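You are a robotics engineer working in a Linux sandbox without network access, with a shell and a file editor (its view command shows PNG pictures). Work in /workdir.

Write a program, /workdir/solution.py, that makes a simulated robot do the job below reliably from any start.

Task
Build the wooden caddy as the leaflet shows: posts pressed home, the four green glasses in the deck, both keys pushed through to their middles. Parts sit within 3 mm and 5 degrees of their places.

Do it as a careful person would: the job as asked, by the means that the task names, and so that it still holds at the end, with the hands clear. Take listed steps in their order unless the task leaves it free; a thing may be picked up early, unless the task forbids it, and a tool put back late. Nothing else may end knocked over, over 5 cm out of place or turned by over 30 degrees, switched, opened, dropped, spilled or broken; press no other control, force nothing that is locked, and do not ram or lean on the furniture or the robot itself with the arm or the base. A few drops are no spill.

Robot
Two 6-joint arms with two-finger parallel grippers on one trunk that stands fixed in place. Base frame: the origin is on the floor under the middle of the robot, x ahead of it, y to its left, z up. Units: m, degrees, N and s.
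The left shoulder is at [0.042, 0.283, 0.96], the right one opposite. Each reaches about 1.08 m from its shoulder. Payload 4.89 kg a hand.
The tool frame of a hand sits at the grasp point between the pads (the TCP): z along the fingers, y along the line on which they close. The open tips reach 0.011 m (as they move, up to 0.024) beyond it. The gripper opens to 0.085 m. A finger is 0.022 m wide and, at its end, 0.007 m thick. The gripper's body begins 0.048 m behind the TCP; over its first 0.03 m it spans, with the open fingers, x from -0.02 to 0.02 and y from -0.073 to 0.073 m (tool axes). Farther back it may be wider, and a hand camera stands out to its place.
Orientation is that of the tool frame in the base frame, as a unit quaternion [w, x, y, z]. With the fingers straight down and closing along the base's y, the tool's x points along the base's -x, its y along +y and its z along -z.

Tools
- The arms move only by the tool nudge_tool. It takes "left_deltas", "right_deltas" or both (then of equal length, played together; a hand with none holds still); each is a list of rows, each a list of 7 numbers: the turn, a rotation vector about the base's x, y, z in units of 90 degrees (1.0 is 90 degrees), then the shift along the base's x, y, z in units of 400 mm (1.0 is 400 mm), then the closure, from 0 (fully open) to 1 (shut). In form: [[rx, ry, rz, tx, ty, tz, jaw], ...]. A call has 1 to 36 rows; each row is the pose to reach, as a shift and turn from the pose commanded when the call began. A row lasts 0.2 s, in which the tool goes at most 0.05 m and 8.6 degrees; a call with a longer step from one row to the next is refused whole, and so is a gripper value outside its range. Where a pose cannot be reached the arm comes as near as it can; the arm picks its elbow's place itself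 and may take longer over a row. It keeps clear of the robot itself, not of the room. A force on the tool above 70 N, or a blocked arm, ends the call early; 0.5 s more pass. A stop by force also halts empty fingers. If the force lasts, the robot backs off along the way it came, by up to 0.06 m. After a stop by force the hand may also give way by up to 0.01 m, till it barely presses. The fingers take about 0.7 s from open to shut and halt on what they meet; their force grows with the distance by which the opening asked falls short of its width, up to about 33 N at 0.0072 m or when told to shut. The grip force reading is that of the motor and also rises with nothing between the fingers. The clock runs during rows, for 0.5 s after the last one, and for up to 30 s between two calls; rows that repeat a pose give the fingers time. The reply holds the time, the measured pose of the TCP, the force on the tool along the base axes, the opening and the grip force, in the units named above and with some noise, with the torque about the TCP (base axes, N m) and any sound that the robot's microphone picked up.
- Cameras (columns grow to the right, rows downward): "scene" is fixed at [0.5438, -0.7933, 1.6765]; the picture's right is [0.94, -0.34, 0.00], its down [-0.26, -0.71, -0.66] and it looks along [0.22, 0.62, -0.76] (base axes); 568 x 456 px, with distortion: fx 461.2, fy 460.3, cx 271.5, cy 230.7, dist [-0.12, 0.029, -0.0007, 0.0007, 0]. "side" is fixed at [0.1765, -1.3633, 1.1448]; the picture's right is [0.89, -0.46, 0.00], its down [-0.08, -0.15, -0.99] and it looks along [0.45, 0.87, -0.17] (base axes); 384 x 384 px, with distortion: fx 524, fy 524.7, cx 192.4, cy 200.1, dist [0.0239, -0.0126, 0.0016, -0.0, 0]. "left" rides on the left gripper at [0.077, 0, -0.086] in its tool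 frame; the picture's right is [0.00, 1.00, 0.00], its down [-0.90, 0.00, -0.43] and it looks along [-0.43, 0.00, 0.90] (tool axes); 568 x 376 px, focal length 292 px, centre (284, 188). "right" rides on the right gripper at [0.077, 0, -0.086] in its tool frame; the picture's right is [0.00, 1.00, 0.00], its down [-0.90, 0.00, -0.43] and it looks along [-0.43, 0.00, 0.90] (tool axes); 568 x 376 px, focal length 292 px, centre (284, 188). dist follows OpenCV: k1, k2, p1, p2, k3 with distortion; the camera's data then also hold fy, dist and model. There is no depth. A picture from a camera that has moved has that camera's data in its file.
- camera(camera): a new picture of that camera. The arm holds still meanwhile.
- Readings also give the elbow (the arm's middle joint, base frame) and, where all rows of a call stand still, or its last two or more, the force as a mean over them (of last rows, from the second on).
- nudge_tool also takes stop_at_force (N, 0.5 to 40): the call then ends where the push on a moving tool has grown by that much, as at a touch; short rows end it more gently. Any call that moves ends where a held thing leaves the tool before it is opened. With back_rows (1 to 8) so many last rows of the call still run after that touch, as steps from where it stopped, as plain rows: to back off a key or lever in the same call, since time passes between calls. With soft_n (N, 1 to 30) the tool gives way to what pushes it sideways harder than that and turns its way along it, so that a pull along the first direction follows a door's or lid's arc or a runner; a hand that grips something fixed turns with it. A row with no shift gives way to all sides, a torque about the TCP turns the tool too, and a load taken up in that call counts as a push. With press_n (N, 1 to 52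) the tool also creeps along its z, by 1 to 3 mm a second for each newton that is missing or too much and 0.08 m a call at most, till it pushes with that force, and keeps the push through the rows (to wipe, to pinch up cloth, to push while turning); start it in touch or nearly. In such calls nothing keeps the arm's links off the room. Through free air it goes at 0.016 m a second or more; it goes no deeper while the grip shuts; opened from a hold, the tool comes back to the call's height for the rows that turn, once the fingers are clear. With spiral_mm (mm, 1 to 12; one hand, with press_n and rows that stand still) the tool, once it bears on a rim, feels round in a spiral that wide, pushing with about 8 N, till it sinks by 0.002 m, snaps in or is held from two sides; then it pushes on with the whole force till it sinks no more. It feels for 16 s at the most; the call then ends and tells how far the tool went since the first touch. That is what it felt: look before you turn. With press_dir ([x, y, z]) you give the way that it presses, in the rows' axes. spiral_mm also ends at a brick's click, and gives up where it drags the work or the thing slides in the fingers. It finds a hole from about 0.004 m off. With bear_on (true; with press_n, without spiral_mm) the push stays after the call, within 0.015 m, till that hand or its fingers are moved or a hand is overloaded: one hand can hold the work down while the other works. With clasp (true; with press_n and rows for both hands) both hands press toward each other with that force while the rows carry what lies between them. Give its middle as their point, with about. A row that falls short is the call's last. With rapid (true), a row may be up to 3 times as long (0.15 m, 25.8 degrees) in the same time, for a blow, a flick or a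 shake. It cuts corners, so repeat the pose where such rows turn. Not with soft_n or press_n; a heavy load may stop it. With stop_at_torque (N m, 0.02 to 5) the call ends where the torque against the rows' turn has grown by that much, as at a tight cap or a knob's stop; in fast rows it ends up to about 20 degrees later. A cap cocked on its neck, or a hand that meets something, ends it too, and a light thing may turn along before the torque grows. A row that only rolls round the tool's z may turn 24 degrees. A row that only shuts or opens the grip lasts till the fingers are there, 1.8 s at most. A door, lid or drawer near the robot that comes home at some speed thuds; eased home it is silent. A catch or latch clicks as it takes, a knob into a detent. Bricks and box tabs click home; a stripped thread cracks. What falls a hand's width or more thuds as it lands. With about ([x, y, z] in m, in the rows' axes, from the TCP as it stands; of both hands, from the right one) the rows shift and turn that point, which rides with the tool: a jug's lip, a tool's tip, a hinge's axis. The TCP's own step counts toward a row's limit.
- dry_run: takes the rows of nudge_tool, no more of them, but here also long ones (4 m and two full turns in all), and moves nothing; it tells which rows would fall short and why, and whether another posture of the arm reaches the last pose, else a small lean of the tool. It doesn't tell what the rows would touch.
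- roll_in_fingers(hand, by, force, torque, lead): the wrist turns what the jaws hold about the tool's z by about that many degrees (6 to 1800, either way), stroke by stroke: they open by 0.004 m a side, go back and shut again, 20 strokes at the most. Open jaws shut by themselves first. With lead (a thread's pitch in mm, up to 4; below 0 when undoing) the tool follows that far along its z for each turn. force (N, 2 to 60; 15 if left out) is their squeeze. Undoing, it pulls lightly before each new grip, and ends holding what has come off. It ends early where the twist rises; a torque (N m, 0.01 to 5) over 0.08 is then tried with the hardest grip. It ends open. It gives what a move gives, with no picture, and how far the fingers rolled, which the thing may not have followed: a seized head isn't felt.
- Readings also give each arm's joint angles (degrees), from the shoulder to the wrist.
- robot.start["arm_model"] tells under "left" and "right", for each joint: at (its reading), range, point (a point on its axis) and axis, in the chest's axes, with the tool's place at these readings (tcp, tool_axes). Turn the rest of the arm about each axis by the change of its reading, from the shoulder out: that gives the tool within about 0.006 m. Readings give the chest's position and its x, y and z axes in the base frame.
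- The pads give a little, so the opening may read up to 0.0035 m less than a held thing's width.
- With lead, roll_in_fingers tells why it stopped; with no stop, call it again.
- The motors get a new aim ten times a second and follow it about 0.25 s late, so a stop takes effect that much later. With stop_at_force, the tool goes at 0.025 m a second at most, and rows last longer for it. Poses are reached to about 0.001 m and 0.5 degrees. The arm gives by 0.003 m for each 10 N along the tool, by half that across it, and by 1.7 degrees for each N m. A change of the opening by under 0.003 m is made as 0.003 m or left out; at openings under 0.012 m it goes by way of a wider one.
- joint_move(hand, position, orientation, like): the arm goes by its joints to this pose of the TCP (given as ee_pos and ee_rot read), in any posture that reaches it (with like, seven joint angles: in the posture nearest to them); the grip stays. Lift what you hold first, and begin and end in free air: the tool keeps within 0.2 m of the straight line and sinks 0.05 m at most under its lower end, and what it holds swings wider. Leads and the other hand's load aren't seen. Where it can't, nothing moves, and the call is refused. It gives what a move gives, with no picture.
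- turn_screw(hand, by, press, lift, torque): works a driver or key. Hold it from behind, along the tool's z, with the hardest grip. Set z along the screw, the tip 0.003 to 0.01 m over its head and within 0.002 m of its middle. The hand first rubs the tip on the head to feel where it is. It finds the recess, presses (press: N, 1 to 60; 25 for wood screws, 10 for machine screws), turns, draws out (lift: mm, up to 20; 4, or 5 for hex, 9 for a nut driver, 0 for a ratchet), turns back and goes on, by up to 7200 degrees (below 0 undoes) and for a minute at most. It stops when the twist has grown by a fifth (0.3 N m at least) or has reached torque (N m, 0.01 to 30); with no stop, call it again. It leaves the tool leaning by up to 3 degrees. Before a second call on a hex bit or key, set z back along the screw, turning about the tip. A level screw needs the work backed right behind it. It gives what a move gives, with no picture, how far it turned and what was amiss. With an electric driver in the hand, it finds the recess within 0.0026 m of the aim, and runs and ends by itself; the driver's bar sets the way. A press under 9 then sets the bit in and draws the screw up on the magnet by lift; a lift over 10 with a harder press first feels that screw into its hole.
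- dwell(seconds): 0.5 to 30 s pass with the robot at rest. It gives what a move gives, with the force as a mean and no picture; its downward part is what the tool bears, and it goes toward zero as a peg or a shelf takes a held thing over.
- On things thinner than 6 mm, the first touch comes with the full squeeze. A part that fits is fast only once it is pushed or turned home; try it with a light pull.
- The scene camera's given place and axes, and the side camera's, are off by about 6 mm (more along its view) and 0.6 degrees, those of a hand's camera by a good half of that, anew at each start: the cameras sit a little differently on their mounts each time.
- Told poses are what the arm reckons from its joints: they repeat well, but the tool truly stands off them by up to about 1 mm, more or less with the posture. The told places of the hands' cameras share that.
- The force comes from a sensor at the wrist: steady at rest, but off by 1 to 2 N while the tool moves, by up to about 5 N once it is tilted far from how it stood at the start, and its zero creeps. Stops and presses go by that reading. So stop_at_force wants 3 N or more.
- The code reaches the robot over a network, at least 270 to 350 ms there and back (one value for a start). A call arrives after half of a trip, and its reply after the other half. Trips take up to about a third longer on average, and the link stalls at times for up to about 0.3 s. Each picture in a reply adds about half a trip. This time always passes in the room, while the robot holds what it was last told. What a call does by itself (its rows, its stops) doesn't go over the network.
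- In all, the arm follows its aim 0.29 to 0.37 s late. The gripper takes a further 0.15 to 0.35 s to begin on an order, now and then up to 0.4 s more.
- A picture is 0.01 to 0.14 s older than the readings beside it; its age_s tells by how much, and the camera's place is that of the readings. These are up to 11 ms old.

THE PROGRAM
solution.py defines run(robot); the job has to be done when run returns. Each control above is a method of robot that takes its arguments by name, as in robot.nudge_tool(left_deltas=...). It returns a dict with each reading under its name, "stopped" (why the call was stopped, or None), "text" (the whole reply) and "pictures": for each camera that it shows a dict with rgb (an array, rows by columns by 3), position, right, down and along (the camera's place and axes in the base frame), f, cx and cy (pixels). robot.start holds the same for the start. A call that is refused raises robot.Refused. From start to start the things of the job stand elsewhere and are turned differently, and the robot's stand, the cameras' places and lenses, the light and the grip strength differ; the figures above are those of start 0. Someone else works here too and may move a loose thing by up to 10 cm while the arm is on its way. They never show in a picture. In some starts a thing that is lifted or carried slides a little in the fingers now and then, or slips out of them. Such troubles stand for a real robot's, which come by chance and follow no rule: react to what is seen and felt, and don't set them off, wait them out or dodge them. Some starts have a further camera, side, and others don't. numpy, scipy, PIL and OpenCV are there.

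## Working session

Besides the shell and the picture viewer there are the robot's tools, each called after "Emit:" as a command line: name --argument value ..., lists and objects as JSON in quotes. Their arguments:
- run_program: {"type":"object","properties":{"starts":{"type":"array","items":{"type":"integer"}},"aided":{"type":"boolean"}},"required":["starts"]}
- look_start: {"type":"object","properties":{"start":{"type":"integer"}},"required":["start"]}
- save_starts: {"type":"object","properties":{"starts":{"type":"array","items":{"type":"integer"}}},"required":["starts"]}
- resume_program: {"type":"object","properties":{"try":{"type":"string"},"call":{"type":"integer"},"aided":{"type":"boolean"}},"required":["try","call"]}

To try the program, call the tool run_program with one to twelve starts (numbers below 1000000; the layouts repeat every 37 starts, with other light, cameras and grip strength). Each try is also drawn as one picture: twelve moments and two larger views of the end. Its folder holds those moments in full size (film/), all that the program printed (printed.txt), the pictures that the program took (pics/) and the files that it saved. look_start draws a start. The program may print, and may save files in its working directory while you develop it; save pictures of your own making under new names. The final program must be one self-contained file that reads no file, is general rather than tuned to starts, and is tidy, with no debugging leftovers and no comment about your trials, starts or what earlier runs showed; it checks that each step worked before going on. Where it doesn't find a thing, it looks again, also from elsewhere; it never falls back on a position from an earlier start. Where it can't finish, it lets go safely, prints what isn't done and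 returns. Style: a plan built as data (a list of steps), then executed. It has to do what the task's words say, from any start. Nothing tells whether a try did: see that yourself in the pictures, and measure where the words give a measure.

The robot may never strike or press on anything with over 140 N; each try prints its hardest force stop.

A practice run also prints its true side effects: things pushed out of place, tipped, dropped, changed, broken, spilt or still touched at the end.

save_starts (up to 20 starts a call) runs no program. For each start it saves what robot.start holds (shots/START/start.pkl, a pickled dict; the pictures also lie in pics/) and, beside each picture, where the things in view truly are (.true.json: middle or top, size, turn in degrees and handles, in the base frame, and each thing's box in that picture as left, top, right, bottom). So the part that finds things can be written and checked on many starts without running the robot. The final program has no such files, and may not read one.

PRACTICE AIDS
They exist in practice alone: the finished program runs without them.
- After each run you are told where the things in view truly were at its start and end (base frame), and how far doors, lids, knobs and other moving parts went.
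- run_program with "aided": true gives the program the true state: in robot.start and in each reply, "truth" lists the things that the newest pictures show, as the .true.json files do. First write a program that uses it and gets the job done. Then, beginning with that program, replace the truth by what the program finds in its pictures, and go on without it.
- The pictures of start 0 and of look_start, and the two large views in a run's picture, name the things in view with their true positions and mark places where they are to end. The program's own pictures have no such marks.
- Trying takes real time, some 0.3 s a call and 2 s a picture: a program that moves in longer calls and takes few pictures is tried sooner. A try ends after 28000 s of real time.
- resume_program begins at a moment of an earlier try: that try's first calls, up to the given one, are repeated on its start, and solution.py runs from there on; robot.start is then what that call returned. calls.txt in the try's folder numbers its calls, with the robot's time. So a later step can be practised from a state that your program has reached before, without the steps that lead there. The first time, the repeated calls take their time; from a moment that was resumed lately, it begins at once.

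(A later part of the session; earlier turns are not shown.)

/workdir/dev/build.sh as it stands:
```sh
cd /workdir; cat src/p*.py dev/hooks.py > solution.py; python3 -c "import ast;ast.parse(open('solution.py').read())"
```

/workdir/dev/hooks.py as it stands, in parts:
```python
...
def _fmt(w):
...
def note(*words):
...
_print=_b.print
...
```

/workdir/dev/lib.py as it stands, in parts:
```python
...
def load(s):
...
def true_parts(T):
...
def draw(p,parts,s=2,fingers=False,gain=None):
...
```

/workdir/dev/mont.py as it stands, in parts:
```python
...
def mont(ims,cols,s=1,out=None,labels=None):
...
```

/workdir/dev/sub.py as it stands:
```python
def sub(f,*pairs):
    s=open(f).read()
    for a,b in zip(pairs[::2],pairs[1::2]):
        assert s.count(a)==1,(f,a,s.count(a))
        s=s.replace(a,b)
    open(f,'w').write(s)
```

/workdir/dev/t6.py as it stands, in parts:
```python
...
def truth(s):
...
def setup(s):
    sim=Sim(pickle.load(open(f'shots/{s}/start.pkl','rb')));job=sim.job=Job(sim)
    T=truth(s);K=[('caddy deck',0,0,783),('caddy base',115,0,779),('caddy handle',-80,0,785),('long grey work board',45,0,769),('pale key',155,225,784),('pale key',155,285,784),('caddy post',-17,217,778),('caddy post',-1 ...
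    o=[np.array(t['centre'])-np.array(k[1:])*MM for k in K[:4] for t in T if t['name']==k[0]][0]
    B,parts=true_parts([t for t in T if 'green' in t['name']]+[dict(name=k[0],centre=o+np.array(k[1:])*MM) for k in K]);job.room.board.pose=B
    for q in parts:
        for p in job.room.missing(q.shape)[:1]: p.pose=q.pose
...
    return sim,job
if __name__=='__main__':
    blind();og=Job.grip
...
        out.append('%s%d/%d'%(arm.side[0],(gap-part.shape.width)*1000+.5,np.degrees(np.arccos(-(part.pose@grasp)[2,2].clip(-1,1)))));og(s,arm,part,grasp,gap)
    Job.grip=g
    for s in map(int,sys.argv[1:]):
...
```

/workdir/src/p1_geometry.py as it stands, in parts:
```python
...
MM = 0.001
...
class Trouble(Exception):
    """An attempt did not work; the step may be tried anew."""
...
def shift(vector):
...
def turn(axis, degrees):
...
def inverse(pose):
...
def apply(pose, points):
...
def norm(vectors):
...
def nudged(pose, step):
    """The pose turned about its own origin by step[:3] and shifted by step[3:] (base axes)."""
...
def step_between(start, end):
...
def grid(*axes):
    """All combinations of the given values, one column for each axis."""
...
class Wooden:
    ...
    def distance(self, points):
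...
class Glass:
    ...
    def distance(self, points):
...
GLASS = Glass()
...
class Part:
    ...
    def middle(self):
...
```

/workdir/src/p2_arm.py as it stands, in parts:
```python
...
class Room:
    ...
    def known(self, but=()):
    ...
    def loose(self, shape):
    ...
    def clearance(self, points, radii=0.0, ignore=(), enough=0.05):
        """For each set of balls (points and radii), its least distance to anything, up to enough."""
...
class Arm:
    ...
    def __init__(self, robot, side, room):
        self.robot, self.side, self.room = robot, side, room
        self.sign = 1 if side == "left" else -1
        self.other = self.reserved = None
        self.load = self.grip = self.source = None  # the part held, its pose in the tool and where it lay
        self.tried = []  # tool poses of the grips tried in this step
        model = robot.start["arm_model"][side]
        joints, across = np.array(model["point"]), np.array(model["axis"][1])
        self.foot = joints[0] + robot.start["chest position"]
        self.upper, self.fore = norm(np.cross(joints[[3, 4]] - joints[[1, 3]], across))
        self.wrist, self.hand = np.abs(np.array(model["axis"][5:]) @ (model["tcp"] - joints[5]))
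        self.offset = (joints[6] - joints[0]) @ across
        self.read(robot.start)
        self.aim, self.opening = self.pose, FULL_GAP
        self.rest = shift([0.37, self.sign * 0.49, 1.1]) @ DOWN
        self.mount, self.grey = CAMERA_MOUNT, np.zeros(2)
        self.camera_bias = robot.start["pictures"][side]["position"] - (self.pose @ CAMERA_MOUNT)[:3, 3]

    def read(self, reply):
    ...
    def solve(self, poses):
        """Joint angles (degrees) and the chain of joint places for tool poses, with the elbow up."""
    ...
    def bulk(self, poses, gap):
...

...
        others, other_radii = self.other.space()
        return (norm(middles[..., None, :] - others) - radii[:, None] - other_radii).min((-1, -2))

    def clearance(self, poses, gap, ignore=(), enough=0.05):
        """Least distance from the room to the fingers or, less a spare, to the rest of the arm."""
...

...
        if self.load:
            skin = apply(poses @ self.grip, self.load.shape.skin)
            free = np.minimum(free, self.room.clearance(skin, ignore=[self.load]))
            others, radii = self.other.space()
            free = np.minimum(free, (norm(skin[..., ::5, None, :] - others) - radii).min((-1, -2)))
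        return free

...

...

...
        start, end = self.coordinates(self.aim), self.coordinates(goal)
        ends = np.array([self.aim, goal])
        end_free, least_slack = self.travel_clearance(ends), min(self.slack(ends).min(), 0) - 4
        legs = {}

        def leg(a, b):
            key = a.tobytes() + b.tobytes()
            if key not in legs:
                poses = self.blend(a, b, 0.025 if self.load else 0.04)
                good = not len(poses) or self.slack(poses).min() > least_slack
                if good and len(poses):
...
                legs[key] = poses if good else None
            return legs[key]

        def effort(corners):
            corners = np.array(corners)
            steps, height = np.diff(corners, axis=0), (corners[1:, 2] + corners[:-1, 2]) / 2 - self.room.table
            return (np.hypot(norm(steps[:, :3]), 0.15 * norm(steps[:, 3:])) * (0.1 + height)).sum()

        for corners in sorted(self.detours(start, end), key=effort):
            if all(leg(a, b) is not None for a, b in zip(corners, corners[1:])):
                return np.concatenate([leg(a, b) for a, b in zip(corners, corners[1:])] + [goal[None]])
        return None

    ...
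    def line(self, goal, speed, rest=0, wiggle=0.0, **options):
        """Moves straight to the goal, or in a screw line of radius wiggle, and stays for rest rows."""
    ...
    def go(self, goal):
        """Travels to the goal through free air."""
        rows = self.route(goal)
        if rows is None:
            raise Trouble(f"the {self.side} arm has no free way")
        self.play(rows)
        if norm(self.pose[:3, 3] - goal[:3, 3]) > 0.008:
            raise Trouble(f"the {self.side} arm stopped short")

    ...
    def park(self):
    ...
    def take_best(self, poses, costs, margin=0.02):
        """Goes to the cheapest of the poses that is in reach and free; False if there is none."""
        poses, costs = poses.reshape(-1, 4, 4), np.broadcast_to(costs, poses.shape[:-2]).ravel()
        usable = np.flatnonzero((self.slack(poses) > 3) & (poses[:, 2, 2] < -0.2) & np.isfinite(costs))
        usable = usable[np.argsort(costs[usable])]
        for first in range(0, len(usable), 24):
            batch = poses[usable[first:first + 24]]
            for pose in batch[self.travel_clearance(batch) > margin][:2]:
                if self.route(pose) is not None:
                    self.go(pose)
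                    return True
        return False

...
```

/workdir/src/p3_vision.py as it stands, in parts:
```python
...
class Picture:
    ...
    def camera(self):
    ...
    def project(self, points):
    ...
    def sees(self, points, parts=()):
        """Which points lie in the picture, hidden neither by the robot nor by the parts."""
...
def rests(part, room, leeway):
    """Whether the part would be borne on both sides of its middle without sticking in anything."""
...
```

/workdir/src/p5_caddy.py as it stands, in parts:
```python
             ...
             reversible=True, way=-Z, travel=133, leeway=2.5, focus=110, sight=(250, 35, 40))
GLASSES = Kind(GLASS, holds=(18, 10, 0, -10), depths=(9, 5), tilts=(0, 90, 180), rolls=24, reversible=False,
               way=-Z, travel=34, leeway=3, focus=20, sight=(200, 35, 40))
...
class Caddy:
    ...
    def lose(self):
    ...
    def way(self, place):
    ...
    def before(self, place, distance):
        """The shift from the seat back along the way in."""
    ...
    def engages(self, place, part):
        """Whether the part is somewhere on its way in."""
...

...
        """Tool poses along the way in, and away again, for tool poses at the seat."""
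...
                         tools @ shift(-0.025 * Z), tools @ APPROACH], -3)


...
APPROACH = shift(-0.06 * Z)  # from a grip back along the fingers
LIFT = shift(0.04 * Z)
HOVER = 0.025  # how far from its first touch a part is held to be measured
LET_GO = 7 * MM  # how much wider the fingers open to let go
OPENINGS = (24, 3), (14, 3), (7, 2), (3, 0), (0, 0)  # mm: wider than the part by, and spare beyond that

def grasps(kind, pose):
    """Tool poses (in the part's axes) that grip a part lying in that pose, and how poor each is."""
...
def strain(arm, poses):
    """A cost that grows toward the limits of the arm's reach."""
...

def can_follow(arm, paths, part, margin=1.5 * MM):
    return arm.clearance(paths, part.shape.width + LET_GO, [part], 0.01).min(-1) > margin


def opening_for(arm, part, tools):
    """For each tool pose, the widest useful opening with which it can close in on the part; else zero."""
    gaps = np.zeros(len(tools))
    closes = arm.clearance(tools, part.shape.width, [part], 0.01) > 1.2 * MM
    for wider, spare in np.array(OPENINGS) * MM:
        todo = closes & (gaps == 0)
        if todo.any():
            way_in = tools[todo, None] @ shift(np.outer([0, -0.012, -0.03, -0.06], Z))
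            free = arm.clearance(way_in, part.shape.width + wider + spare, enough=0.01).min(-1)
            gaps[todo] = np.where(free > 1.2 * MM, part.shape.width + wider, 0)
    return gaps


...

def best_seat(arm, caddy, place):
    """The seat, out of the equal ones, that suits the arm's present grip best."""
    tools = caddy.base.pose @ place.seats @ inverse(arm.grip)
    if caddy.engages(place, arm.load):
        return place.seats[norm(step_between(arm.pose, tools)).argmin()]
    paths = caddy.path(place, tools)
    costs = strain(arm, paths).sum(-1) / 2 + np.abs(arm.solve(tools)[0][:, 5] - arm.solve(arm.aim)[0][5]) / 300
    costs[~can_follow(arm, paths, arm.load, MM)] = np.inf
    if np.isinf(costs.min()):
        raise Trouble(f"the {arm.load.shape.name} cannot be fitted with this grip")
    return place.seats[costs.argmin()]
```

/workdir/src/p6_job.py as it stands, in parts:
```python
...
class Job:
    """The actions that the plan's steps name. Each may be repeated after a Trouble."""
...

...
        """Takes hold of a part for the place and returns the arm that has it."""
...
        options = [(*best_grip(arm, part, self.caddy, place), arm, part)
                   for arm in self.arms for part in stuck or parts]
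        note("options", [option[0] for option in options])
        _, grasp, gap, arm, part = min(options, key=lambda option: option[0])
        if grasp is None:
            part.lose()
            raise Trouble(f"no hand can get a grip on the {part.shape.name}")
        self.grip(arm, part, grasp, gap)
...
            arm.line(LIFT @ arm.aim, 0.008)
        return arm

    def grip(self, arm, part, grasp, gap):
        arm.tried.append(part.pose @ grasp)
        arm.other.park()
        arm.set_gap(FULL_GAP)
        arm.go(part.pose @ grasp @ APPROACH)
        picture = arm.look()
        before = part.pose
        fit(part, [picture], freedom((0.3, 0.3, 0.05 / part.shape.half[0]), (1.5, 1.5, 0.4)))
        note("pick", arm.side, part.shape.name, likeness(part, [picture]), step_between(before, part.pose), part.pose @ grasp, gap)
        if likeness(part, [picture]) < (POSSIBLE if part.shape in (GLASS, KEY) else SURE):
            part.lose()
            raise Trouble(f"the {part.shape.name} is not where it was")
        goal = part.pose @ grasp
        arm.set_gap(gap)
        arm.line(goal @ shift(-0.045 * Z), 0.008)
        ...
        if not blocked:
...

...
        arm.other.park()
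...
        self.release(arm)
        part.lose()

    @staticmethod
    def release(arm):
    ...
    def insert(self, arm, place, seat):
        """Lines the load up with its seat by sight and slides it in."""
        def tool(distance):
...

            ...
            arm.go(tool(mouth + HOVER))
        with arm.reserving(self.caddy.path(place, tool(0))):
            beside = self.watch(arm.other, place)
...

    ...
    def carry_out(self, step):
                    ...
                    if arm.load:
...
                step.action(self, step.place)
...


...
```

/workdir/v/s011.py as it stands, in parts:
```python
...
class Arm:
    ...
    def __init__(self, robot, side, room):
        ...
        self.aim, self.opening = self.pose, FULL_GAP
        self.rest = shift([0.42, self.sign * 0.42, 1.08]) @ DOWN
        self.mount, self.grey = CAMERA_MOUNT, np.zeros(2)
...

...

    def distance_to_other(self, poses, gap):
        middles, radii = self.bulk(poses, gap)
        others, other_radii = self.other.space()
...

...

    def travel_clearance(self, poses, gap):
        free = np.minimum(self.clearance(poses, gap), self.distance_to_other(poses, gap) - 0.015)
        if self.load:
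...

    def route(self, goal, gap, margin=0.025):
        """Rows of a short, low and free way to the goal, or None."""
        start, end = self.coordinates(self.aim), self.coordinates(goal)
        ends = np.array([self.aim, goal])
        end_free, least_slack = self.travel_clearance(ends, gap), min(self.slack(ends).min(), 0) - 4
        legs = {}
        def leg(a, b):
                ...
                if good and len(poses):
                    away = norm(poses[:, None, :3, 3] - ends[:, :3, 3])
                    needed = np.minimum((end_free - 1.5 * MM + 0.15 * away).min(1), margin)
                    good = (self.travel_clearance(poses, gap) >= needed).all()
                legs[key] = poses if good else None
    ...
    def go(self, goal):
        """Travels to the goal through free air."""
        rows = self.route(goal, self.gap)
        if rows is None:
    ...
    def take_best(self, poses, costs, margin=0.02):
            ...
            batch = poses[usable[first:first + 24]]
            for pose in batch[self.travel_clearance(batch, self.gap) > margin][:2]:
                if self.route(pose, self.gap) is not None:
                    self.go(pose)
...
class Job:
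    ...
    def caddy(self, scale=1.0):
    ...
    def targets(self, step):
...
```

```bash
cd /workdir; python3 - <<'E'
import sys;sys.path.insert(0,'dev')
from sub import sub
sub('src/p2_arm.py','shift([0.42, self.sign * 0.42, 1.08])','shift([0.37, self.sign * 0.49, 1.1])',
'''    def route(self, goal, gap, margin=0.025):
        """Rows of a short, low and free way to the goal, or None."""
''','''    def route(self, goal):
        """Rows of a short, low and free way to the goal, a roomy one if there is one; or None."""
        roomy = self.route_within(goal, 0.025, np.array([0.15, 0.15, 0.15]))
        return self.route_within(goal, 0.015, np.array([0.1, 0.1, 0])) if roomy is None else roomy

    def route_within(self, goal, margin, widening):
        """Near its ends, the way need only widen so much for each metre along x, y and z."""
''',
'self.travel_clearance(ends, gap)','self.travel_clearance(ends)',
'''                    away = norm(poses[:, None, :3, 3] - ends[:, :3, 3])
                    needed = np.minimum((end_free - 1.5 * MM + 0.15 * away).min(1), margin)
                    good = (self.travel_clearance(poses, gap) >= needed).all()''',
'''                    needed = end_free - 1.5 * MM + norm(widening * (poses[:, None, :3, 3] - ends[:, :3, 3]))
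                    good = (self.travel_clearance(poses) >= np.minimum(needed.min(1), margin)).all()''',
'''    def travel_clearance(self, poses, gap):
        free = np.minimum(self.clearance(poses, gap), self.distance_to_other(poses, gap) - 0.015)''',
'''    def travel_clearance(self, poses):
        free = np.minimum(self.clearance(poses, self.gap), self.distance_to_other(poses) - 0.015)''',
'''    def distance_to_other(self, poses, gap):
        middles, radii = self.bulk(poses, gap)''','''    def distance_to_other(self, poses):
        middles, radii = self.bulk(poses, self.gap)''',
'self.route(goal, self.gap)','self.route(goal)','self.travel_clearance(batch, self.gap)','self.travel_clearance(batch)','self.route(pose, self.gap)','self.route(pose)')
s=open('dev/t12.py').read().replace('p[None],s.gap','p[None]').replace('(P,s.gap)','(P)');open('dev/t12.py','w').write(s)
E
cat > dev/t13.py <<'E'
exec(open('dev/t6.py').read().split("if __name__=='__main__':")[0])
for s in (8,22,25,34,15,31,29):
    sim,job=setup(s)
    _print(s,'board',_fmt(job.room.board.middle[:2]*1000),[ _fmt((p.middle-job.room.board.middle)*1000) for p in job.room.loose(GLASS) if p.middle[1]-job.room.board.middle[1]<-.28],[_fmt((t['centre']-job.room.board.middle)*1000) for t in truth(s) if 'leaflet' in t['name']])
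ims=[]
for s in (8,15,68):
    room,A,P,T=load(s);B,parts=true_parts(T)
    g=max([p for p in parts if p.shape is GLASS and p.middle[2]<.79],key=lambda p:p.middle[0])
    ps=sorted([p for p in P if p.sees(g.middle[None])[0]],key=lambda p:norm(p.camera[:3,3]-g.middle))[:2]
    for p in ps:
        c=np.clip(p.project(g.middle)*2-200,0,p.size*2-400).astype(int);ims.append(draw(p,[])[c[1]:c[1]+400,c[0]:c[0]+400])
mont(ims[::2]+ims[1::2],3)
E
python3 dev/t13.py
```

```text
8 board [680.0 30.0] ['[-54.0 -378.0 16.5]', '[-3.00 -387.0 16.5]', '[104.0 -320.0 36.5]'] []
22 board [730.0 -20.0] ['[-166.0 -289.0 36.5]', '[70.0 -393.0 16.5]', '[9.00 -394.0 16.5]'] []
25 board [680.0 80.0] ['[75.0 -387.0 16.5]', '[18.0 -393.0 16.5]'] []
34 board [680.0 -20.0] ['[-3.00 -400.0 16.5]', '[152.0 -381.0 16.5]'] []
15 board [630.0 80.0] ['[-49.0 -375.0 16.5]', '[162.0 -380.0 16.5]'] ['[287.0 -398.0 128.5]']
31 board [730.0 30.0] ['[173.0 -382.0 16.5]'] []
29 board [780.0 30.0] ['[-118.0 -317.0 36.5]', '[130.0 -389.0 16.5]', '[-28.0 -389.0 16.5]'] []
```

View /workdir/v/m.png

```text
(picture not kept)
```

```bash
cd /workdir; python3 - <<'E'
import sys;sys.path.insert(0,'dev')
from sub import sub
s=open('src/p5_caddy.py').read()
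a=s.index('def opening_for');b=s.index('def best_seat')
s=s[:a]+'''def openings(arm, part, tools):
    """For each tool pose, the first of OPENINGS with which it can close in on the part; else -1."""
    choices = np.full(len(tools), -1)
    for index, (wider, spare) in enumerate(np.array(OPENINGS) * MM):
        todo = choices < 0
        if todo.any():
            way_in = tools[todo, None] @ shift(np.outer([0, -0.012, -0.03, -0.06], Z))
            free = np.minimum(arm.clearance(way_in, part.shape.width + wider + spare, enough=0.01).min(-1),
                              arm.clearance(tools[todo], part.shape.width + min(wider, 0), [part], 0.01))
            choices[todo] = np.where(free > min(spare, 1.2 * MM), index, -1)
    return choices


@dataclass
class Grip:
    cost: float
    arm: Arm
    part: Part
    grasp: np.ndarray  # the tool's pose in the part's axes
    opening: float
    target: np.ndarray  # where the part can be brought with it


def grips(arm, part, kind, targets, retreat):
    """Grips with which the arm can pick the part and bring it to one of the targets, the best first."""
    local, costs = grasps(kind, part.pose)
    picks = part.pose @ local
    costs = costs + strain(arm, picks) + strain(arm, picks @ APPROACH) + strain(arm, LIFT @ picks)
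    for tried in arm.tried:
        costs += np.exp(-norm(step_between(tried, picks) / np.repeat([0.4, 0.02], 3)))
    local, picks, costs = (values[np.isfinite(costs)] for values in (local, picks, costs))
    paths = passage(targets @ local[:, None], retreat)
    rolls = arm.solve(picks)[0][:, None, 5], arm.solve(paths[:, :, 0])[0][..., 5]
    costs = (costs[:, None] + strain(arm, paths[:, :, [0, 3, 5]]).sum(-1) + norm(arm.foot - part.middle)
             + (np.abs(rolls[0]) / 2 + np.abs(rolls[0] - rolls[1])) / 300)
    order = np.argsort(costs, None)[:np.isfinite(costs).sum()]
    choices = {}
    for first in range(0, len(order), 40):
        rows, columns = np.unravel_index(order[first:first + 40], costs.shape)
        new = list(set(rows) - set(choices))
        choices.update(zip(new, openings(arm, part, picks[new])))
        rows, columns = np.compress([choices[row] >= 0 for row in rows], [rows, columns], 1)
        for row, column in np.compress(can_follow(arm, paths[rows, columns], part), [rows, columns], 1).T:
            opening = part.shape.width + OPENINGS[choices[row]][0] * MM
            yield Grip(costs[row, column] + 0.3 * choices[row], arm, part, local[row], opening, targets[column])


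def best_grip(arms, parts, kind, targets, retreat):
    firsts = [next(grips(arm, part, kind, targets, retreat), None) for arm in arms for part in parts]
    note("options", [grip and grip.cost for grip in firsts])
    return min(filter(None, firsts), key=lambda grip: grip.cost, default=None)


def free_spots(room, part):
    """Poses in which the part could rest on the board with room around it, the best first."""
    along, across, yaw = grid(np.arange(-0.28, 0.29, 0.04), np.arange(-0.08, 0.13, 0.04), (0, 90, 180, 270)).T
    spots = shift(np.column_stack([along, across, np.full(len(yaw), 4.5 * MM)])) @ turn(Z, yaw)
    poses = (room.board.pose @ spots @ part.shape.stances[0][0])[::4 if part.shape is GLASS else 1]
    skins = apply(poses, part.shape.skin)
    space = room.clearance(skins + 0.011 * Z, ignore=[part], enough=0.001).clip(None, 0) + np.min(
        [other.distance(skins).min(-1) for other in room.known(but=[part, room.board])], 0)
    order = np.argsort(0.1 * norm(poses[:, :3, 3] - part.middle) - np.minimum(space, 0.07))
    return [pose for pose in poses[order[space[order] > 0.02]] if rests(Part(part.shape, pose), room, MM)]


'''+s[b:]
s=s.replace('''    space = room.clearance(skins + 0.011 * Z, ignore=[part], enough=0.001).clip(None, 0) + np.min(
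        [other.distance(skins).min(-1) for other in room.known(but=[part, room.board])], 0)''','''    space = np.min([other.distance(skins).min(-1) for other in room.known(but=[part, room.board])], 0)''')
open('src/p5_caddy.py','w').write(s)
sub('src/p5_caddy.py','''    def path(self, place, tools):
        """Tool poses along the way in, and away again, for tool poses at the seat."""
        distances = np.linspace(0, place.kind.travel * MM + HOVER, 4)
        return np.stack([*(self.before(place, distance) @ tools for distance in distances),
                         tools @ shift(-0.025 * Z), tools @ APPROACH], -3)
''','''    def retreat(self, place):
        """From the seat to where the part is held to be measured."""
        return -(place.kind.travel * MM + HOVER) * self.way(place)
''','''def can_follow(''','''def passage(tools, retreat):
    """For tool poses at a target: poses on the way there from its retreat, and on the way off."""
    return np.stack([*(shift(share * retreat) @ tools for share in np.linspace(0, 1, 4)),
                     tools @ shift(-0.025 * Z), tools @ APPROACH], -3)


def can_follow(''','caddy.path(place, tools)','passage(tools, caddy.retreat(place))',
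'holds=(18, 10, 0, -10), depths=(9, 5)','holds=(18, 10, 0, -10, -17), depths=(9, 5, 2)',
'(7, 2), (3, 0), (0, 0)  #','(7, 2), (2, 0.5), (-2, 0)  #')
s=open('src/p6_job.py').read()
a=s.index('    def fetch');b=s.index('        arm.tried.append')
s=s[:a]+'''    def grip_for(self, place, parts):
        return best_grip(self.arms, parts, place.kind, self.caddy.base.pose @ place.seats, self.caddy.retreat(place))

    def fetch(self, place):
        """Takes hold of a part for the place, if need be of one stuck on its way in. Returns the arm."""
        parts = self.room.loose(place.kind.shape)
        stuck = [part for part in parts if self.caddy.engages(place, part)]
        grip = self.grip_for(place, stuck or parts) or self.move_clear(place, parts)
        self.take(grip)
        if not stuck:
            grip.arm.line(LIFT @ grip.arm.aim, 0.008)
        return grip.arm

    def move_clear(self, place, parts):
        """Moves one of the parts to a spot where it can be gripped for its place. Returns that grip."""
        for part in parts:
            for spot in [] if self.caddy.engages(place, part) else free_spots(self.room, part)[:8]:
                grip = best_grip(self.arms, [part], place.kind, spot @ place.kind.symmetries, LIFT[:3, 3])
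                if grip:
                    pose, part.pose = part.pose, grip.target
                    onward, part.pose = self.grip_for(place, [part]), pose
                    if onward:
                        self.take(grip)
                        grip.arm.line(LIFT @ grip.arm.aim, 0.008)
                        self.put_down(grip.arm, grip.target)
                        return onward
        for part in parts:
            part.lose()
        raise Trouble(f"no hand can get a grip on the {place.kind.shape.name}")

    def take(self, grip):
        """Looks at the part from close by and shuts the fingers on it."""
        arm, part, grasp, gap = grip.arm, grip.part, grip.grasp, grip.opening
'''+s[b:]
s=s.replace('self.caddy.path(place, tool(0))','passage(tool(0), self.caddy.retreat(place))')
open('src/p6_job.py','w').write(s)
sub('src/p6_job.py','''    def put_back(self, arm):
        """Sets the load down where it was taken from."""
        part, goal = arm.load, arm.source @ inverse(arm.grip)
        arm.other.park()
        if norm(arm.source[:3, 3] - part.middle) > 0.05:
            arm.go(LIFT @ goal)
        arm.line(goal, 0.004, rest=1, stop_at_force=6)
        self.release(arm)
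        part.lose()
''','''    def put_down(self, arm, pose):
        part, goal = arm.load, pose @ inverse(arm.grip)
        arm.other.park()
        arm.go(LIFT @ goal)
        arm.line(shift(-3 * MM * Z) @ goal, 0.003, rest=1, stop_at_force=6)
        part.pose = pose
        self.release(arm)
''','self.put_back(arm)','self.put_down(arm, arm.source)')
sub('dev/t6.py','og=Job.grip','og=Job.take','def g(s,arm,part,grasp,gap):\n','def g(s,G):\n        arm,part,grasp,gap=G.arm,G.part,G.grasp,G.opening\n','og(s,arm,part,grasp,gap)','og(s,G)','Job.grip=g','Job.take=g',
"    job.room.wary=False\n","""    for p in job.room.loose(GLASS):
        dx=(p.middle-job.room.board.middle)[0]
        if p.middle[2]<.79 and (dx>.145 or (s==8 and dx>-.01)): p.pose=nudged(p.pose,np.array([0,0,.35 if s!=8 else .2,0,0,0]))
    job.room.wary=False
""")
E
sh dev/build.sh;(python3 dev/t6.py 8 11 12 14 15 17 > v/a.txt 2>&1 &  python3 dev/t6.py 22 24 25 31 33 34 > v/b.txt 2>&1; wait); cat v/a.txt v/b.txt | sed 's/24\///g'
```

```text
8 [0.75 0.030] l45 l45 l0 r10 r5 r71 r71 l0 l29 l29 1976 34s
11 [0.70 0.030] l45 l2/29 l0 r4 r5 r0 r71 l0 l24 l29 1975 26s
12 [0.75 0.030] l45 l45 l0 r10 r5 r0 r4 l0 l29 l29 1863 32s
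14 [0.70 0.030] l45 l2/29 l0 r4 r0 r0 r4 l0 l24 l29 1906 31s
15 [0.70 0.080] l45 l2/29 l0 r5 r4 r71 r-1/26 r5 l0 l24 l24 2203 50s
17 [0.65 0.080] l45 l2/29 l0 r5 r0 r71 r66 l0 l20 l24 2030 28s
22 [0.80 -0.020] l39 l39 r0 r9 r5 r2/71 r66 r9 l29 l29 2040 15s
24 [0.70 -0.020] l45 l45 r0 r5 r4 r0 r4 r0 l29 l29 1894 34s
25 [0.75 0.080] l45 l2/29 l0 l4 r10 r2/66 r66 l0 l29 l29 2143 22s
31 [0.80 0.030] l39 l39 l0 r14 r9 r4 r-1/16 r5 l9 l29 l29 2077 26s
33 [0.65 -0.020] l45 l2/29 r0 r5 r0 r0 r9 l0 l24 l24 1945 35s
34 [0.75 -0.020] l45 l45 r0 r4 r4 r71 r-1/46 r5 r0 l29 l29 2128 28s
```

```bash
cd /workdir; python3 - <<'E'
import sys;sys.path.insert(0,'dev')
from sub import sub
sub('src/p5_caddy.py','''def grips(arm, part, kind, targets, retreat):
    """Grips with which the arm can pick the part and bring it to one of the targets, the best first."""''',
'''def better_grip(best, arm, part, kind, targets, retreat):
    """The best grip so far, or a better one with which this arm can bring this part to a target."""''',
'''        new = list(set(rows) - set(choices))
''','''        if best and best.cost < costs[rows[0], columns[0]] + 0.05:
            break
        new = list(set(rows) - set(choices))
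''',
'''            opening = part.shape.width + OPENINGS[choices[row]][0] * MM
            yield Grip(costs[row, column] + 0.3 * choices[row], arm, part, local[row], opening, targets[column])
''','''            cost, opening = costs[row, column] + 0.3 * choices[row], part.shape.width + OPENINGS[choices[row]][0] * MM
            if not best or cost < best.cost:
                best = Grip(cost, arm, part, local[row], opening, targets[column])
    return best
''',
'''    firsts = [next(grips(arm, part, kind, targets, retreat), None) for arm in arms for part in parts]
    note("options", [grip and grip.cost for grip in firsts])
    return min(filter(None, firsts), key=lambda grip: grip.cost, default=None)
''','''    best = None
    for arm, part in sorted(itertools.product(arms, parts), key=lambda pair: norm(pair[0].foot - pair[1].middle)):
        best = better_grip(best, arm, part, kind, targets, retreat)
    note("grip", best and best.cost)
    return best
''')
sub('dev/t6.py',"else .2,","else -.2,")
E
sh dev/build.sh;(python3 dev/t6.py 8 11  > v/a.txt 2>&1 &  python3 dev/t6.py 25 15 > v/b.txt 2>&1; wait); cat v/a.txt v/b.txt | sed 's/24\///g'
```

```text
8 [0.75 0.030] l45 l45 l0 r10 r5 r-1/31 r0 r61 l0 l29 l29 2077 58s
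11 [0.70 0.030] l45 l39 l0 r4 r5 r0 r71 l0 l24 l29 1965 23s
25 [0.75 0.080] l45 l45 l0 r14 r10 r2/66 r66 l0 l29 l29 2035 19s
15 [0.70 0.080] l45 l45 l0 r5 r4 r71 r-1/26 r5 l0 l24 l29 2111 33s
```

Emit:
run_program --starts '[3,68]'

```text
start 3: the program ran to its end; ended at 931 s after 348 calls; force stops 0; side effects: none; picture: runs/013_start3/film.png
truly, at the start (base frame, m): pale key middle [0.89, 0.265, 0.784], turned -90.0 degrees; pale key middle [0.89, 0.205, 0.784], turned -90.0 degrees; caddy deck middle [0.735, -0.02, 0.783], turned -90.0 degrees; caddy handle middle [0.655, -0.02, 0.785], turned -90.0 degrees; green shot glass middle [0.696, -0.29, 0.801], turned 178.0 degrees; green shot glass middle [0.807, -0.283, 0.801], turned -101.0 degrees; green shot glass middle [0.741, -0.418, 0.781], turned 174.0 degrees; green shot glass middle [0.892, -0.413, 0.781], turned 19.0 degrees; caddy post middle [0.718, 0.275, 0.778], turned -2.0 degrees; caddy post middle [0.718, 0.197, 0.778], turned -2.0 degrees; long grey work board middle [0.78, -0.02, 0.769], turned -90.0 degrees; caddy base middle [0.85, -0.02, 0.779], turned -90.0 degrees; table carton front wall middle [0.979, 0.16, 0.795], turned to -0.0 degrees (shut 0.0, open 90.0); table carton top flap middle [1.005, 0.16, 0.828], turned to -0.0 degrees (shut 0.0, open 100.0); table carton slotted tuck middle [1.032, 0.16, 0.818], turned to 0.0 degrees (shut 0.0, open 80.0)
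truly, at the end (base frame, m): pale key middle [0.85, 0.116, 0.928], turned -90.0 degrees; pale key middle [0.849, -0.156, 0.928], turned -91.0 degrees; caddy deck middle [0.85, -0.021, 0.819], turned -90.0 degrees; caddy handle middle [0.85, -0.02, 0.917], turned -90.0 degrees; green shot glass middle [0.849, 0.067, 0.821], turned -152.0 degrees; green shot glass middle [0.852, 0.008, 0.821], turned -69.0 degrees; green shot glass middle [0.849, -0.049, 0.821], turned -131.0 degrees; green shot glass middle [0.851, -0.107, 0.821], turned 105.0 degrees; caddy post middle [0.849, -0.156, 0.862], turned -90.0 degrees; caddy post middle [0.85, 0.116, 0.862], turned -90.0 degrees; fragile label middle [0.457, 0.797, 0.815], turned 0.0 degrees
truly, parts that move: table carton front wall turns from 0 (shut) to 90 (open) degrees: -0 at the start, -0 to -0 on the way, -0 at the end; table carton top flap turns from 0 (shut) to 100 (open) degrees: -0 at the start, -0 to -0 on the way, -0 at the end; table carton slotted tuck turns from 0 (shut) to 80 (open) degrees: 0 at the start, 0 to 0 on the way, 0 at the end; kitchen scale tare button slides from 0 (shut) to 2 (open) mm: -0 at the start, -0 to -0 on the way, -0 at the end
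stand the left post in the base: the post slipped out of the fingers
lower the deck over the posts: the deck slipped out of the fingers
The caddy is built.

start 68: the program ran to its end; ended at 929 s after 346 calls; force stops 0; side effects: none; picture: runs/013_start68/film.png
truly, at the start (base frame, m): pale key middle [0.84, 0.315, 0.784], turned -90.0 degrees; pale key middle [0.84, 0.255, 0.784], turned -90.0 degrees; caddy deck middle [0.685, 0.03, 0.783], turned -90.0 degrees; caddy handle middle [0.605, 0.03, 0.785], turned -90.0 degrees; green shot glass middle [0.701, -0.183, 0.801], turned -143.0 degrees; green shot glass middle [0.903, -0.352, 0.781], turned 48.0 degrees; green shot glass middle [0.778, -0.201, 0.801], turned -76.0 degrees; green shot glass middle [0.874, -0.217, 0.801], turned 93.0 degrees; caddy post middle [0.668, 0.325, 0.778], turned 0.0 degrees; caddy post middle [0.668, 0.247, 0.778], turned 0.0 degrees; long grey work board middle [0.73, 0.03, 0.769], turned -90.0 degrees; caddy base middle [0.8, 0.03, 0.779], turned -90.0 degrees; table carton front wall middle [0.929, 0.21, 0.795], turned to -0.0 degrees (shut 0.0, open 90.0); table carton top flap middle [0.955, 0.21, 0.828], turned to -0.0 degrees (shut 0.0, open 100.0)
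truly, at the end (base frame, m): pale key middle [0.799, 0.166, 0.928], turned -90.0 degrees; pale key middle [0.799, -0.106, 0.928], turned -90.0 degrees; caddy deck middle [0.799, 0.029, 0.819], turned -90.0 degrees; caddy handle middle [0.8, 0.03, 0.917], turned -90.0 degrees; green shot glass middle [0.8, 0.116, 0.821], turned -114.0 degrees; green shot glass middle [0.8, -0.059, 0.821], turned -67.0 degrees; green shot glass middle [0.798, 0.059, 0.821], turned -61.0 degrees; green shot glass middle [0.8, 0.001, 0.821], turned 108.0 degrees; caddy post middle [0.8, -0.106, 0.862], turned -90.0 degrees; caddy post middle [0.8, 0.166, 0.862], turned -90.0 degrees
truly, parts that move: table carton front wall turns from 0 (shut) to 90 (open) degrees: -0 at the start, -0 to -0 on the way, -0 at the end; table carton top flap turns from 0 (shut) to 100 (open) degrees: -0 at the start, -0 to -0 on the way, -0 at the end; table carton slotted tuck turns from 0 (shut) to 80 (open) degrees: 0 at the start, 0 to 0 on the way, 0 at the end; kitchen scale tare button slides from 0 (shut) to 2 (open) mm: -0 at the start, -0 to -0 on the way, -0 at the end
check the left key again: the key does not sit in its place
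The caddy is built.
```

```bash
cd /workdir; grep -v -E "CHECKPOINT|grip |gap |entry|plausible (deck|base|handle|post) 0.28" runs/013_start3/notes.txt | sed 's/ x\[.*//; s/-0.00 /0 /g; s/0.00 /0 /g' | awk 'NR<48 || /thread|END/' | cut -c1-150; echo ------; grep -E "plausible (glass|key)|examined|search" runs/013_start68/notes.txt | cut -c1-100;  sed -n '/push the left key/,$p' runs/013_start68/notes.txt | sed 's/ x\[.*//' | cut -c1-150
```

```text
#4 board 0.31 p[778.4 -20.9 765.1]
#32 plausible key 0.50 0.61 p[889.8 265.0 783.9]
#32 plausible key 0.50 0.56 p[890.0 205.1 784.0]
#32 plausible key 0.28 0.33 p[865.2 229.2 783.9]
#32 plausible key 0.28 0.30 p[875.1 241.1 783.9]
#32 plausible glass 0.50 0.66 p[806.6 -284.0 800.8]
#32 plausible glass 0.50 0.62 p[694.4 -290.9 800.7]
#32 plausible glass 0.50 0.56 p[739.8 -418.8 781.0]
#32 plausible glass 0.28 0.49 p[890.2 -414.0 780.8]
#32 plausible glass 0.28 0.30 p[876.8 231.4 799.6]
#32 plausible glass 0.28 0.28 p[875.9 292.8 799.6]
#38 examined glass 0.61 p[891.3 -414.4 780.8]
#38 plausible glass 0.50 0.61 p[891.3 -414.4 780.8]
#41 pick left post 0.87 <0.014 0.099 -0.090|-0.15 0.012 0.53> p[740.8 275.0 797.4]
#51 measure [[0.60 0.76] [0.60 0.76]] <-0.24 0.064 0.065|0.16 -0.014 0.33> <0 0 0.15|0.082 -0.75 0.41>
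#55 measure [[0.60 0.72] [0.60 0.72]] <-0.071 0.056 -0.066|-0.019 0.015 -0.021> <0 0 0.024|-0.34 0.29 0.20>
#57 slid 10.9 [1.40 -1.80 -1.40] True
#61 measure [[0.62 0.71] [0.62 0.71]] <0.019 0.12 0.013|0.011 0.006 -0.039> <0.009 0 -0.049|-0.21 0.11 0.024>
#63 slid 1.17 [1.70 -2.30 1.20] True
#68 gauge [0.67 0.62 0.62 0.62 0.62] caddy <0 -0.21 0.11|-0.14 -0.58 -0.18>
#68 confirm <0.12 0.049 -0.50|-0.058 0.57 1.23>
#72 touch [0 0 -0.00] [0.60 0.30 -0.30]
#73 HEARD heard: snap
#73 press 25 [-2.20 -0.20 25.6]
#77 pick left post 0.87 <-0.021 0.078 -0.018|-0.11 0.21 0.59> p[739.2 197.1 798.7]
#82 STOPPED stopped in row 6 (left hand): the held thing left the tool; the commanded pose is now the measured one
#82 PRINT stand the left post in the base: the post slipped out of the fingers
#82 search 1 [post]
#87 plausible post 0.50 0.82 p[721.5 197.4 778.1]
#89 pick left post 0.85 <-0.013 0.18 -0.036|0.18 -0.17 0.40> p[720.1 197.1 797.6]
#100 measure [[0.73 0.85] [0.73 0.86]] <-0.035 0.63 -0.00|2.70 -0.059 2.69> <0.008 0 -0.26|0.59 -0.086 0.12>
#104 measure [[0.73 0.82] [0.73 0.82]] <-0.069 0.017 -0.034|-0.017 -0.029 -0.027> <0 0 0.038|0.11 0.060 -0.015>
#106 slid 11.2 [1.40 -0.90 -1.20] True
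#110 measure [[0.72 0.83] [0.72 0.83]] <-0.010 -0.022 -0.018|-0.053 -0.015 0.028> <0 0 -0.00|0.17 0.048 -0.053>
#112 slid 1.51 [1.30 -1.80 1.00] True
#117 gauge [0.60 0.55 0.55 0.55 0.56] caddy <0 0.60 0.13|0.057 -0.62 -0.29>
#117 confirm <-0.070 -0.81 -0.37|-1.28 0.58 1.52>
#121 touch [0 0 0.00] [-0.20 -0.40 0.30]
#122 HEARD heard: snap
#122 press 25 [-1.60 0.40 24.0]
#126 pick right deck 0.85 <-0.15 -0.015 0.047|0.26 -0.16 0.51> p[734.8 -22.0 791.5]
#131 STOPPED stopped in row 6 (right hand): the held thing left the tool; the commanded pose is now the measured one
#131 PRINT lower the deck over the posts: the deck slipped out of the fingers
#131 search 1 [deck]
#136 plausible deck 0.50 0.85 p[734.4 -21.6 783.1]
#140 pick left deck 0.86 <0.053 -0.062 -0.025|0.42 1.53 0.44> p[734.9 -15.3 793.7]
#149 measure [[0.73 0.81] [0.74 0.81]] <-0.019 -0.27 0.092|-0.024 -0.094 0.71> <0.015 0 -0.039|-1.28 0.31 -0.24>
#305 thread 31.1 32.4 [0.10 0.50 -0.10]
#308 thread -0.62 0.70 [-0.30 -0.40 0.10]
#334 thread 29.7 32.0 [-0.80 -0.90 0.10]
#337 thread -0.098 0 [-0.70 -0.90 -0.50]
#348 END real 912 cpu 56
------
#32 plausible key 0.50 0.62 p[840.2 314.5 783.9] x[1.00 0.00 0.00] z[-0.00 -0.00 1.00]
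#32 plausible key 0.50 0.58 p[840.3 254.5 783.9] x[-1.00 0.00 -0.00] z[-0.00 -0.00 1.00]
#32 plausible key 0.28 0.31 p[826.2 290.6 783.7] x[0.00 -1.00 -0.00] z[-0.00 -0.00 1.00]
#32 plausible glass 0.50 0.65 p[700.9 -183.8 800.5] x[-0.00 -0.00 1.00] z[-1.00 -0.00 -0.00]
#32 plausible glass 0.50 0.61 p[778.2 -202.2 800.7] x[0.00 0.00 1.00] z[-1.00 0.00 0.00]
#32 plausible glass 0.50 0.60 p[874.7 -218.2 800.9] x[-0.00 -0.00 1.00] z[-1.00 -0.00 -0.00]
#32 plausible glass 0.28 0.39 p[891.7 -357.6 780.6] x[0.035 -1.00 0.066] z[-0.00 0.066 1.00]
#32 plausible glass 0.28 0.32 p[827.3 342.3 799.6] x[-0.00 -1.00 0.067] z[0.00 0.067 1.00]
#32 plausible glass 0.28 0.29 p[832.8 486.9 780.6] x[-0.11 -0.99 0.067] z[0.007 0.067 1.00]
#38 examined glass 0.55 p[902.9 -353.9 780.8] x[0.28 -0.96 0.072] z[-0.021 0.069 1.00]
#38 plausible glass 0.50 0.55 p[902.9 -353.9 780.8] x[0.28 -0.96 0.072] z[-0.021 0.069 1.00]
#254 CHECKPOINT push the left key through
#254 grip 0.86
#257 pick left key 0.69 <0.00 -0.099 -0.058|0.16 0.13 0.11> p[804.8 314.6 800.3]
#261 gap 0.010 None
#266 measure [[0.75 0.81] [0.75 0.83]] <-0.070 -0.20 0.023|-0.32 0.12 0.59> <-0.010 0.00 0.069|1.11 1.33 -0.16>
#270 measure [[0.75 0.83] [0.75 0.84]] <-0.040 0.11 0.057|0.13 -0.008 -0.28> <0.00 -0.00 -0.012|0.066 -0.12 -0.055>
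#271 entry <-0.40 -0.046 0.25|-0.24 0.46 -0.12>
#274 gauge [0.69] caddy <0.00 -0.16 0.00|0.44 0.12 -0.15>
#274 thread 31.5 32.4 [-0.90 0.30 0.90]
#277 gauge [0.69] caddy <0.008 -0.16 0.005|0.19 0.11 -0.52>
#277 thread -0.95 -0.53 [-0.40 0.00 0.70]
#282 gauge [0.67 0.60 0.24 0.19 0.20] caddy <0.007 -0.25 -0.017|0.48 0.28 -0.37>
#282 confirm <0.21 0.32 -0.30|0.19 -0.40 0.057>
#282 CHECKPOINT push the right key through
#282 grip 0.92
#285 pick left key 0.52 <0.00 -0.037 0.029|-0.18 0.044 0.042> p[804.5 254.6 800.3]
#289 gap 0.010 None
#296 measure [[0.82 0.87] [0.81 0.87]] <-0.073 -0.30 0.016|-0.91 0.11 1.40> <0.00 0.00 -0.10|-0.49 -0.014 -0.058>
#300 measure [[0.79 0.86] [0.78 0.86]] <-0.057 0.24 0.014|0.89 -0.15 -0.93> <0.009 0.012 -0.008|0.063 -0.086 -0.092>
#301 entry <0.058 0.046 0.20|-0.13 0.36 -0.50>
#304 gauge [0.77] caddy <-0.00 0.032 0.051|0.089 0.21 0.078>
#304 thread 32.1 32.1 [0.10 -0.30 0.50]
#307 gauge [0.65] caddy <0.007 0.097 0.014|-0.26 0.041 0.41>
#307 thread 0.40 -0.24 [-0.70 -0.60 0.70]
#312 gauge [0.68 0.64 0.64 0.62 0.20] caddy <-0.00 0.027 0.056|-0.013 -0.067 0.014>
#312 confirm <0.48 0.021 -0.11|-0.97 0.11 -0.46>
#312 CHECKPOINT check the left key again
#316 gauge [0.60 0.54 0.55 0.20 0.091] caddy <-0.008 0.074 0.029|-0.40 -0.54 -0.14>
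#316 confirm <-0.091 0.083 0.43|-1.98 0.28 -0.013>
#316 PRINT check the left key again: the key does not sit in its place
#316 CHECKPOINT check the left key again
#316 grip 0.81
#319 pick left key 0.74 <0.00 0.047 -0.046|1.13 -0.13 0.16> p[763.9 165.3 945.2]
#323 gap 0.010 None
#326 measure [[0.71 0.79] [0.71 0.79]] <-0.021 -0.18 0.025|-1.31 0.083 1.17> <-0.00 -0.007 0.11|0.24 0.070 -0.20>
#330 measure [[0.68 0.76] [0.68 0.76]] <-0.021 0.14 0.017|-0.015 0.058 0.17> <0.00 -0.006 0.063|0.46 0.14 -0.15>
#331 entry <-0.061 -0.21 0.26|0.31 -0.45 -0.38>
#336 gauge [0.78] caddy <0.006 -0.15 -0.050|0.017 -0.13 0.47>
#336 thread 30.7 31.4 [-0.60 -0.40 0.50]
#339 gauge [0.67] caddy <0.00 -0.13 -0.065|-0.020 0.051 -0.41>
#339 thread 0.16 0.46 [-0.50 -0.30 -0.20]
#344 gauge [0.69 0.63 0.25 0.25 0.22] caddy <0.00 0.12 -0.028|-0.68 -0.36 0.62>
#344 confirm <0.32 -0.072 -0.29|-1.65 0.16 -0.45>
#344 CHECKPOINT take the hands away
#346 PRINT The caddy is built.
#346 END real 937 cpu 61
```

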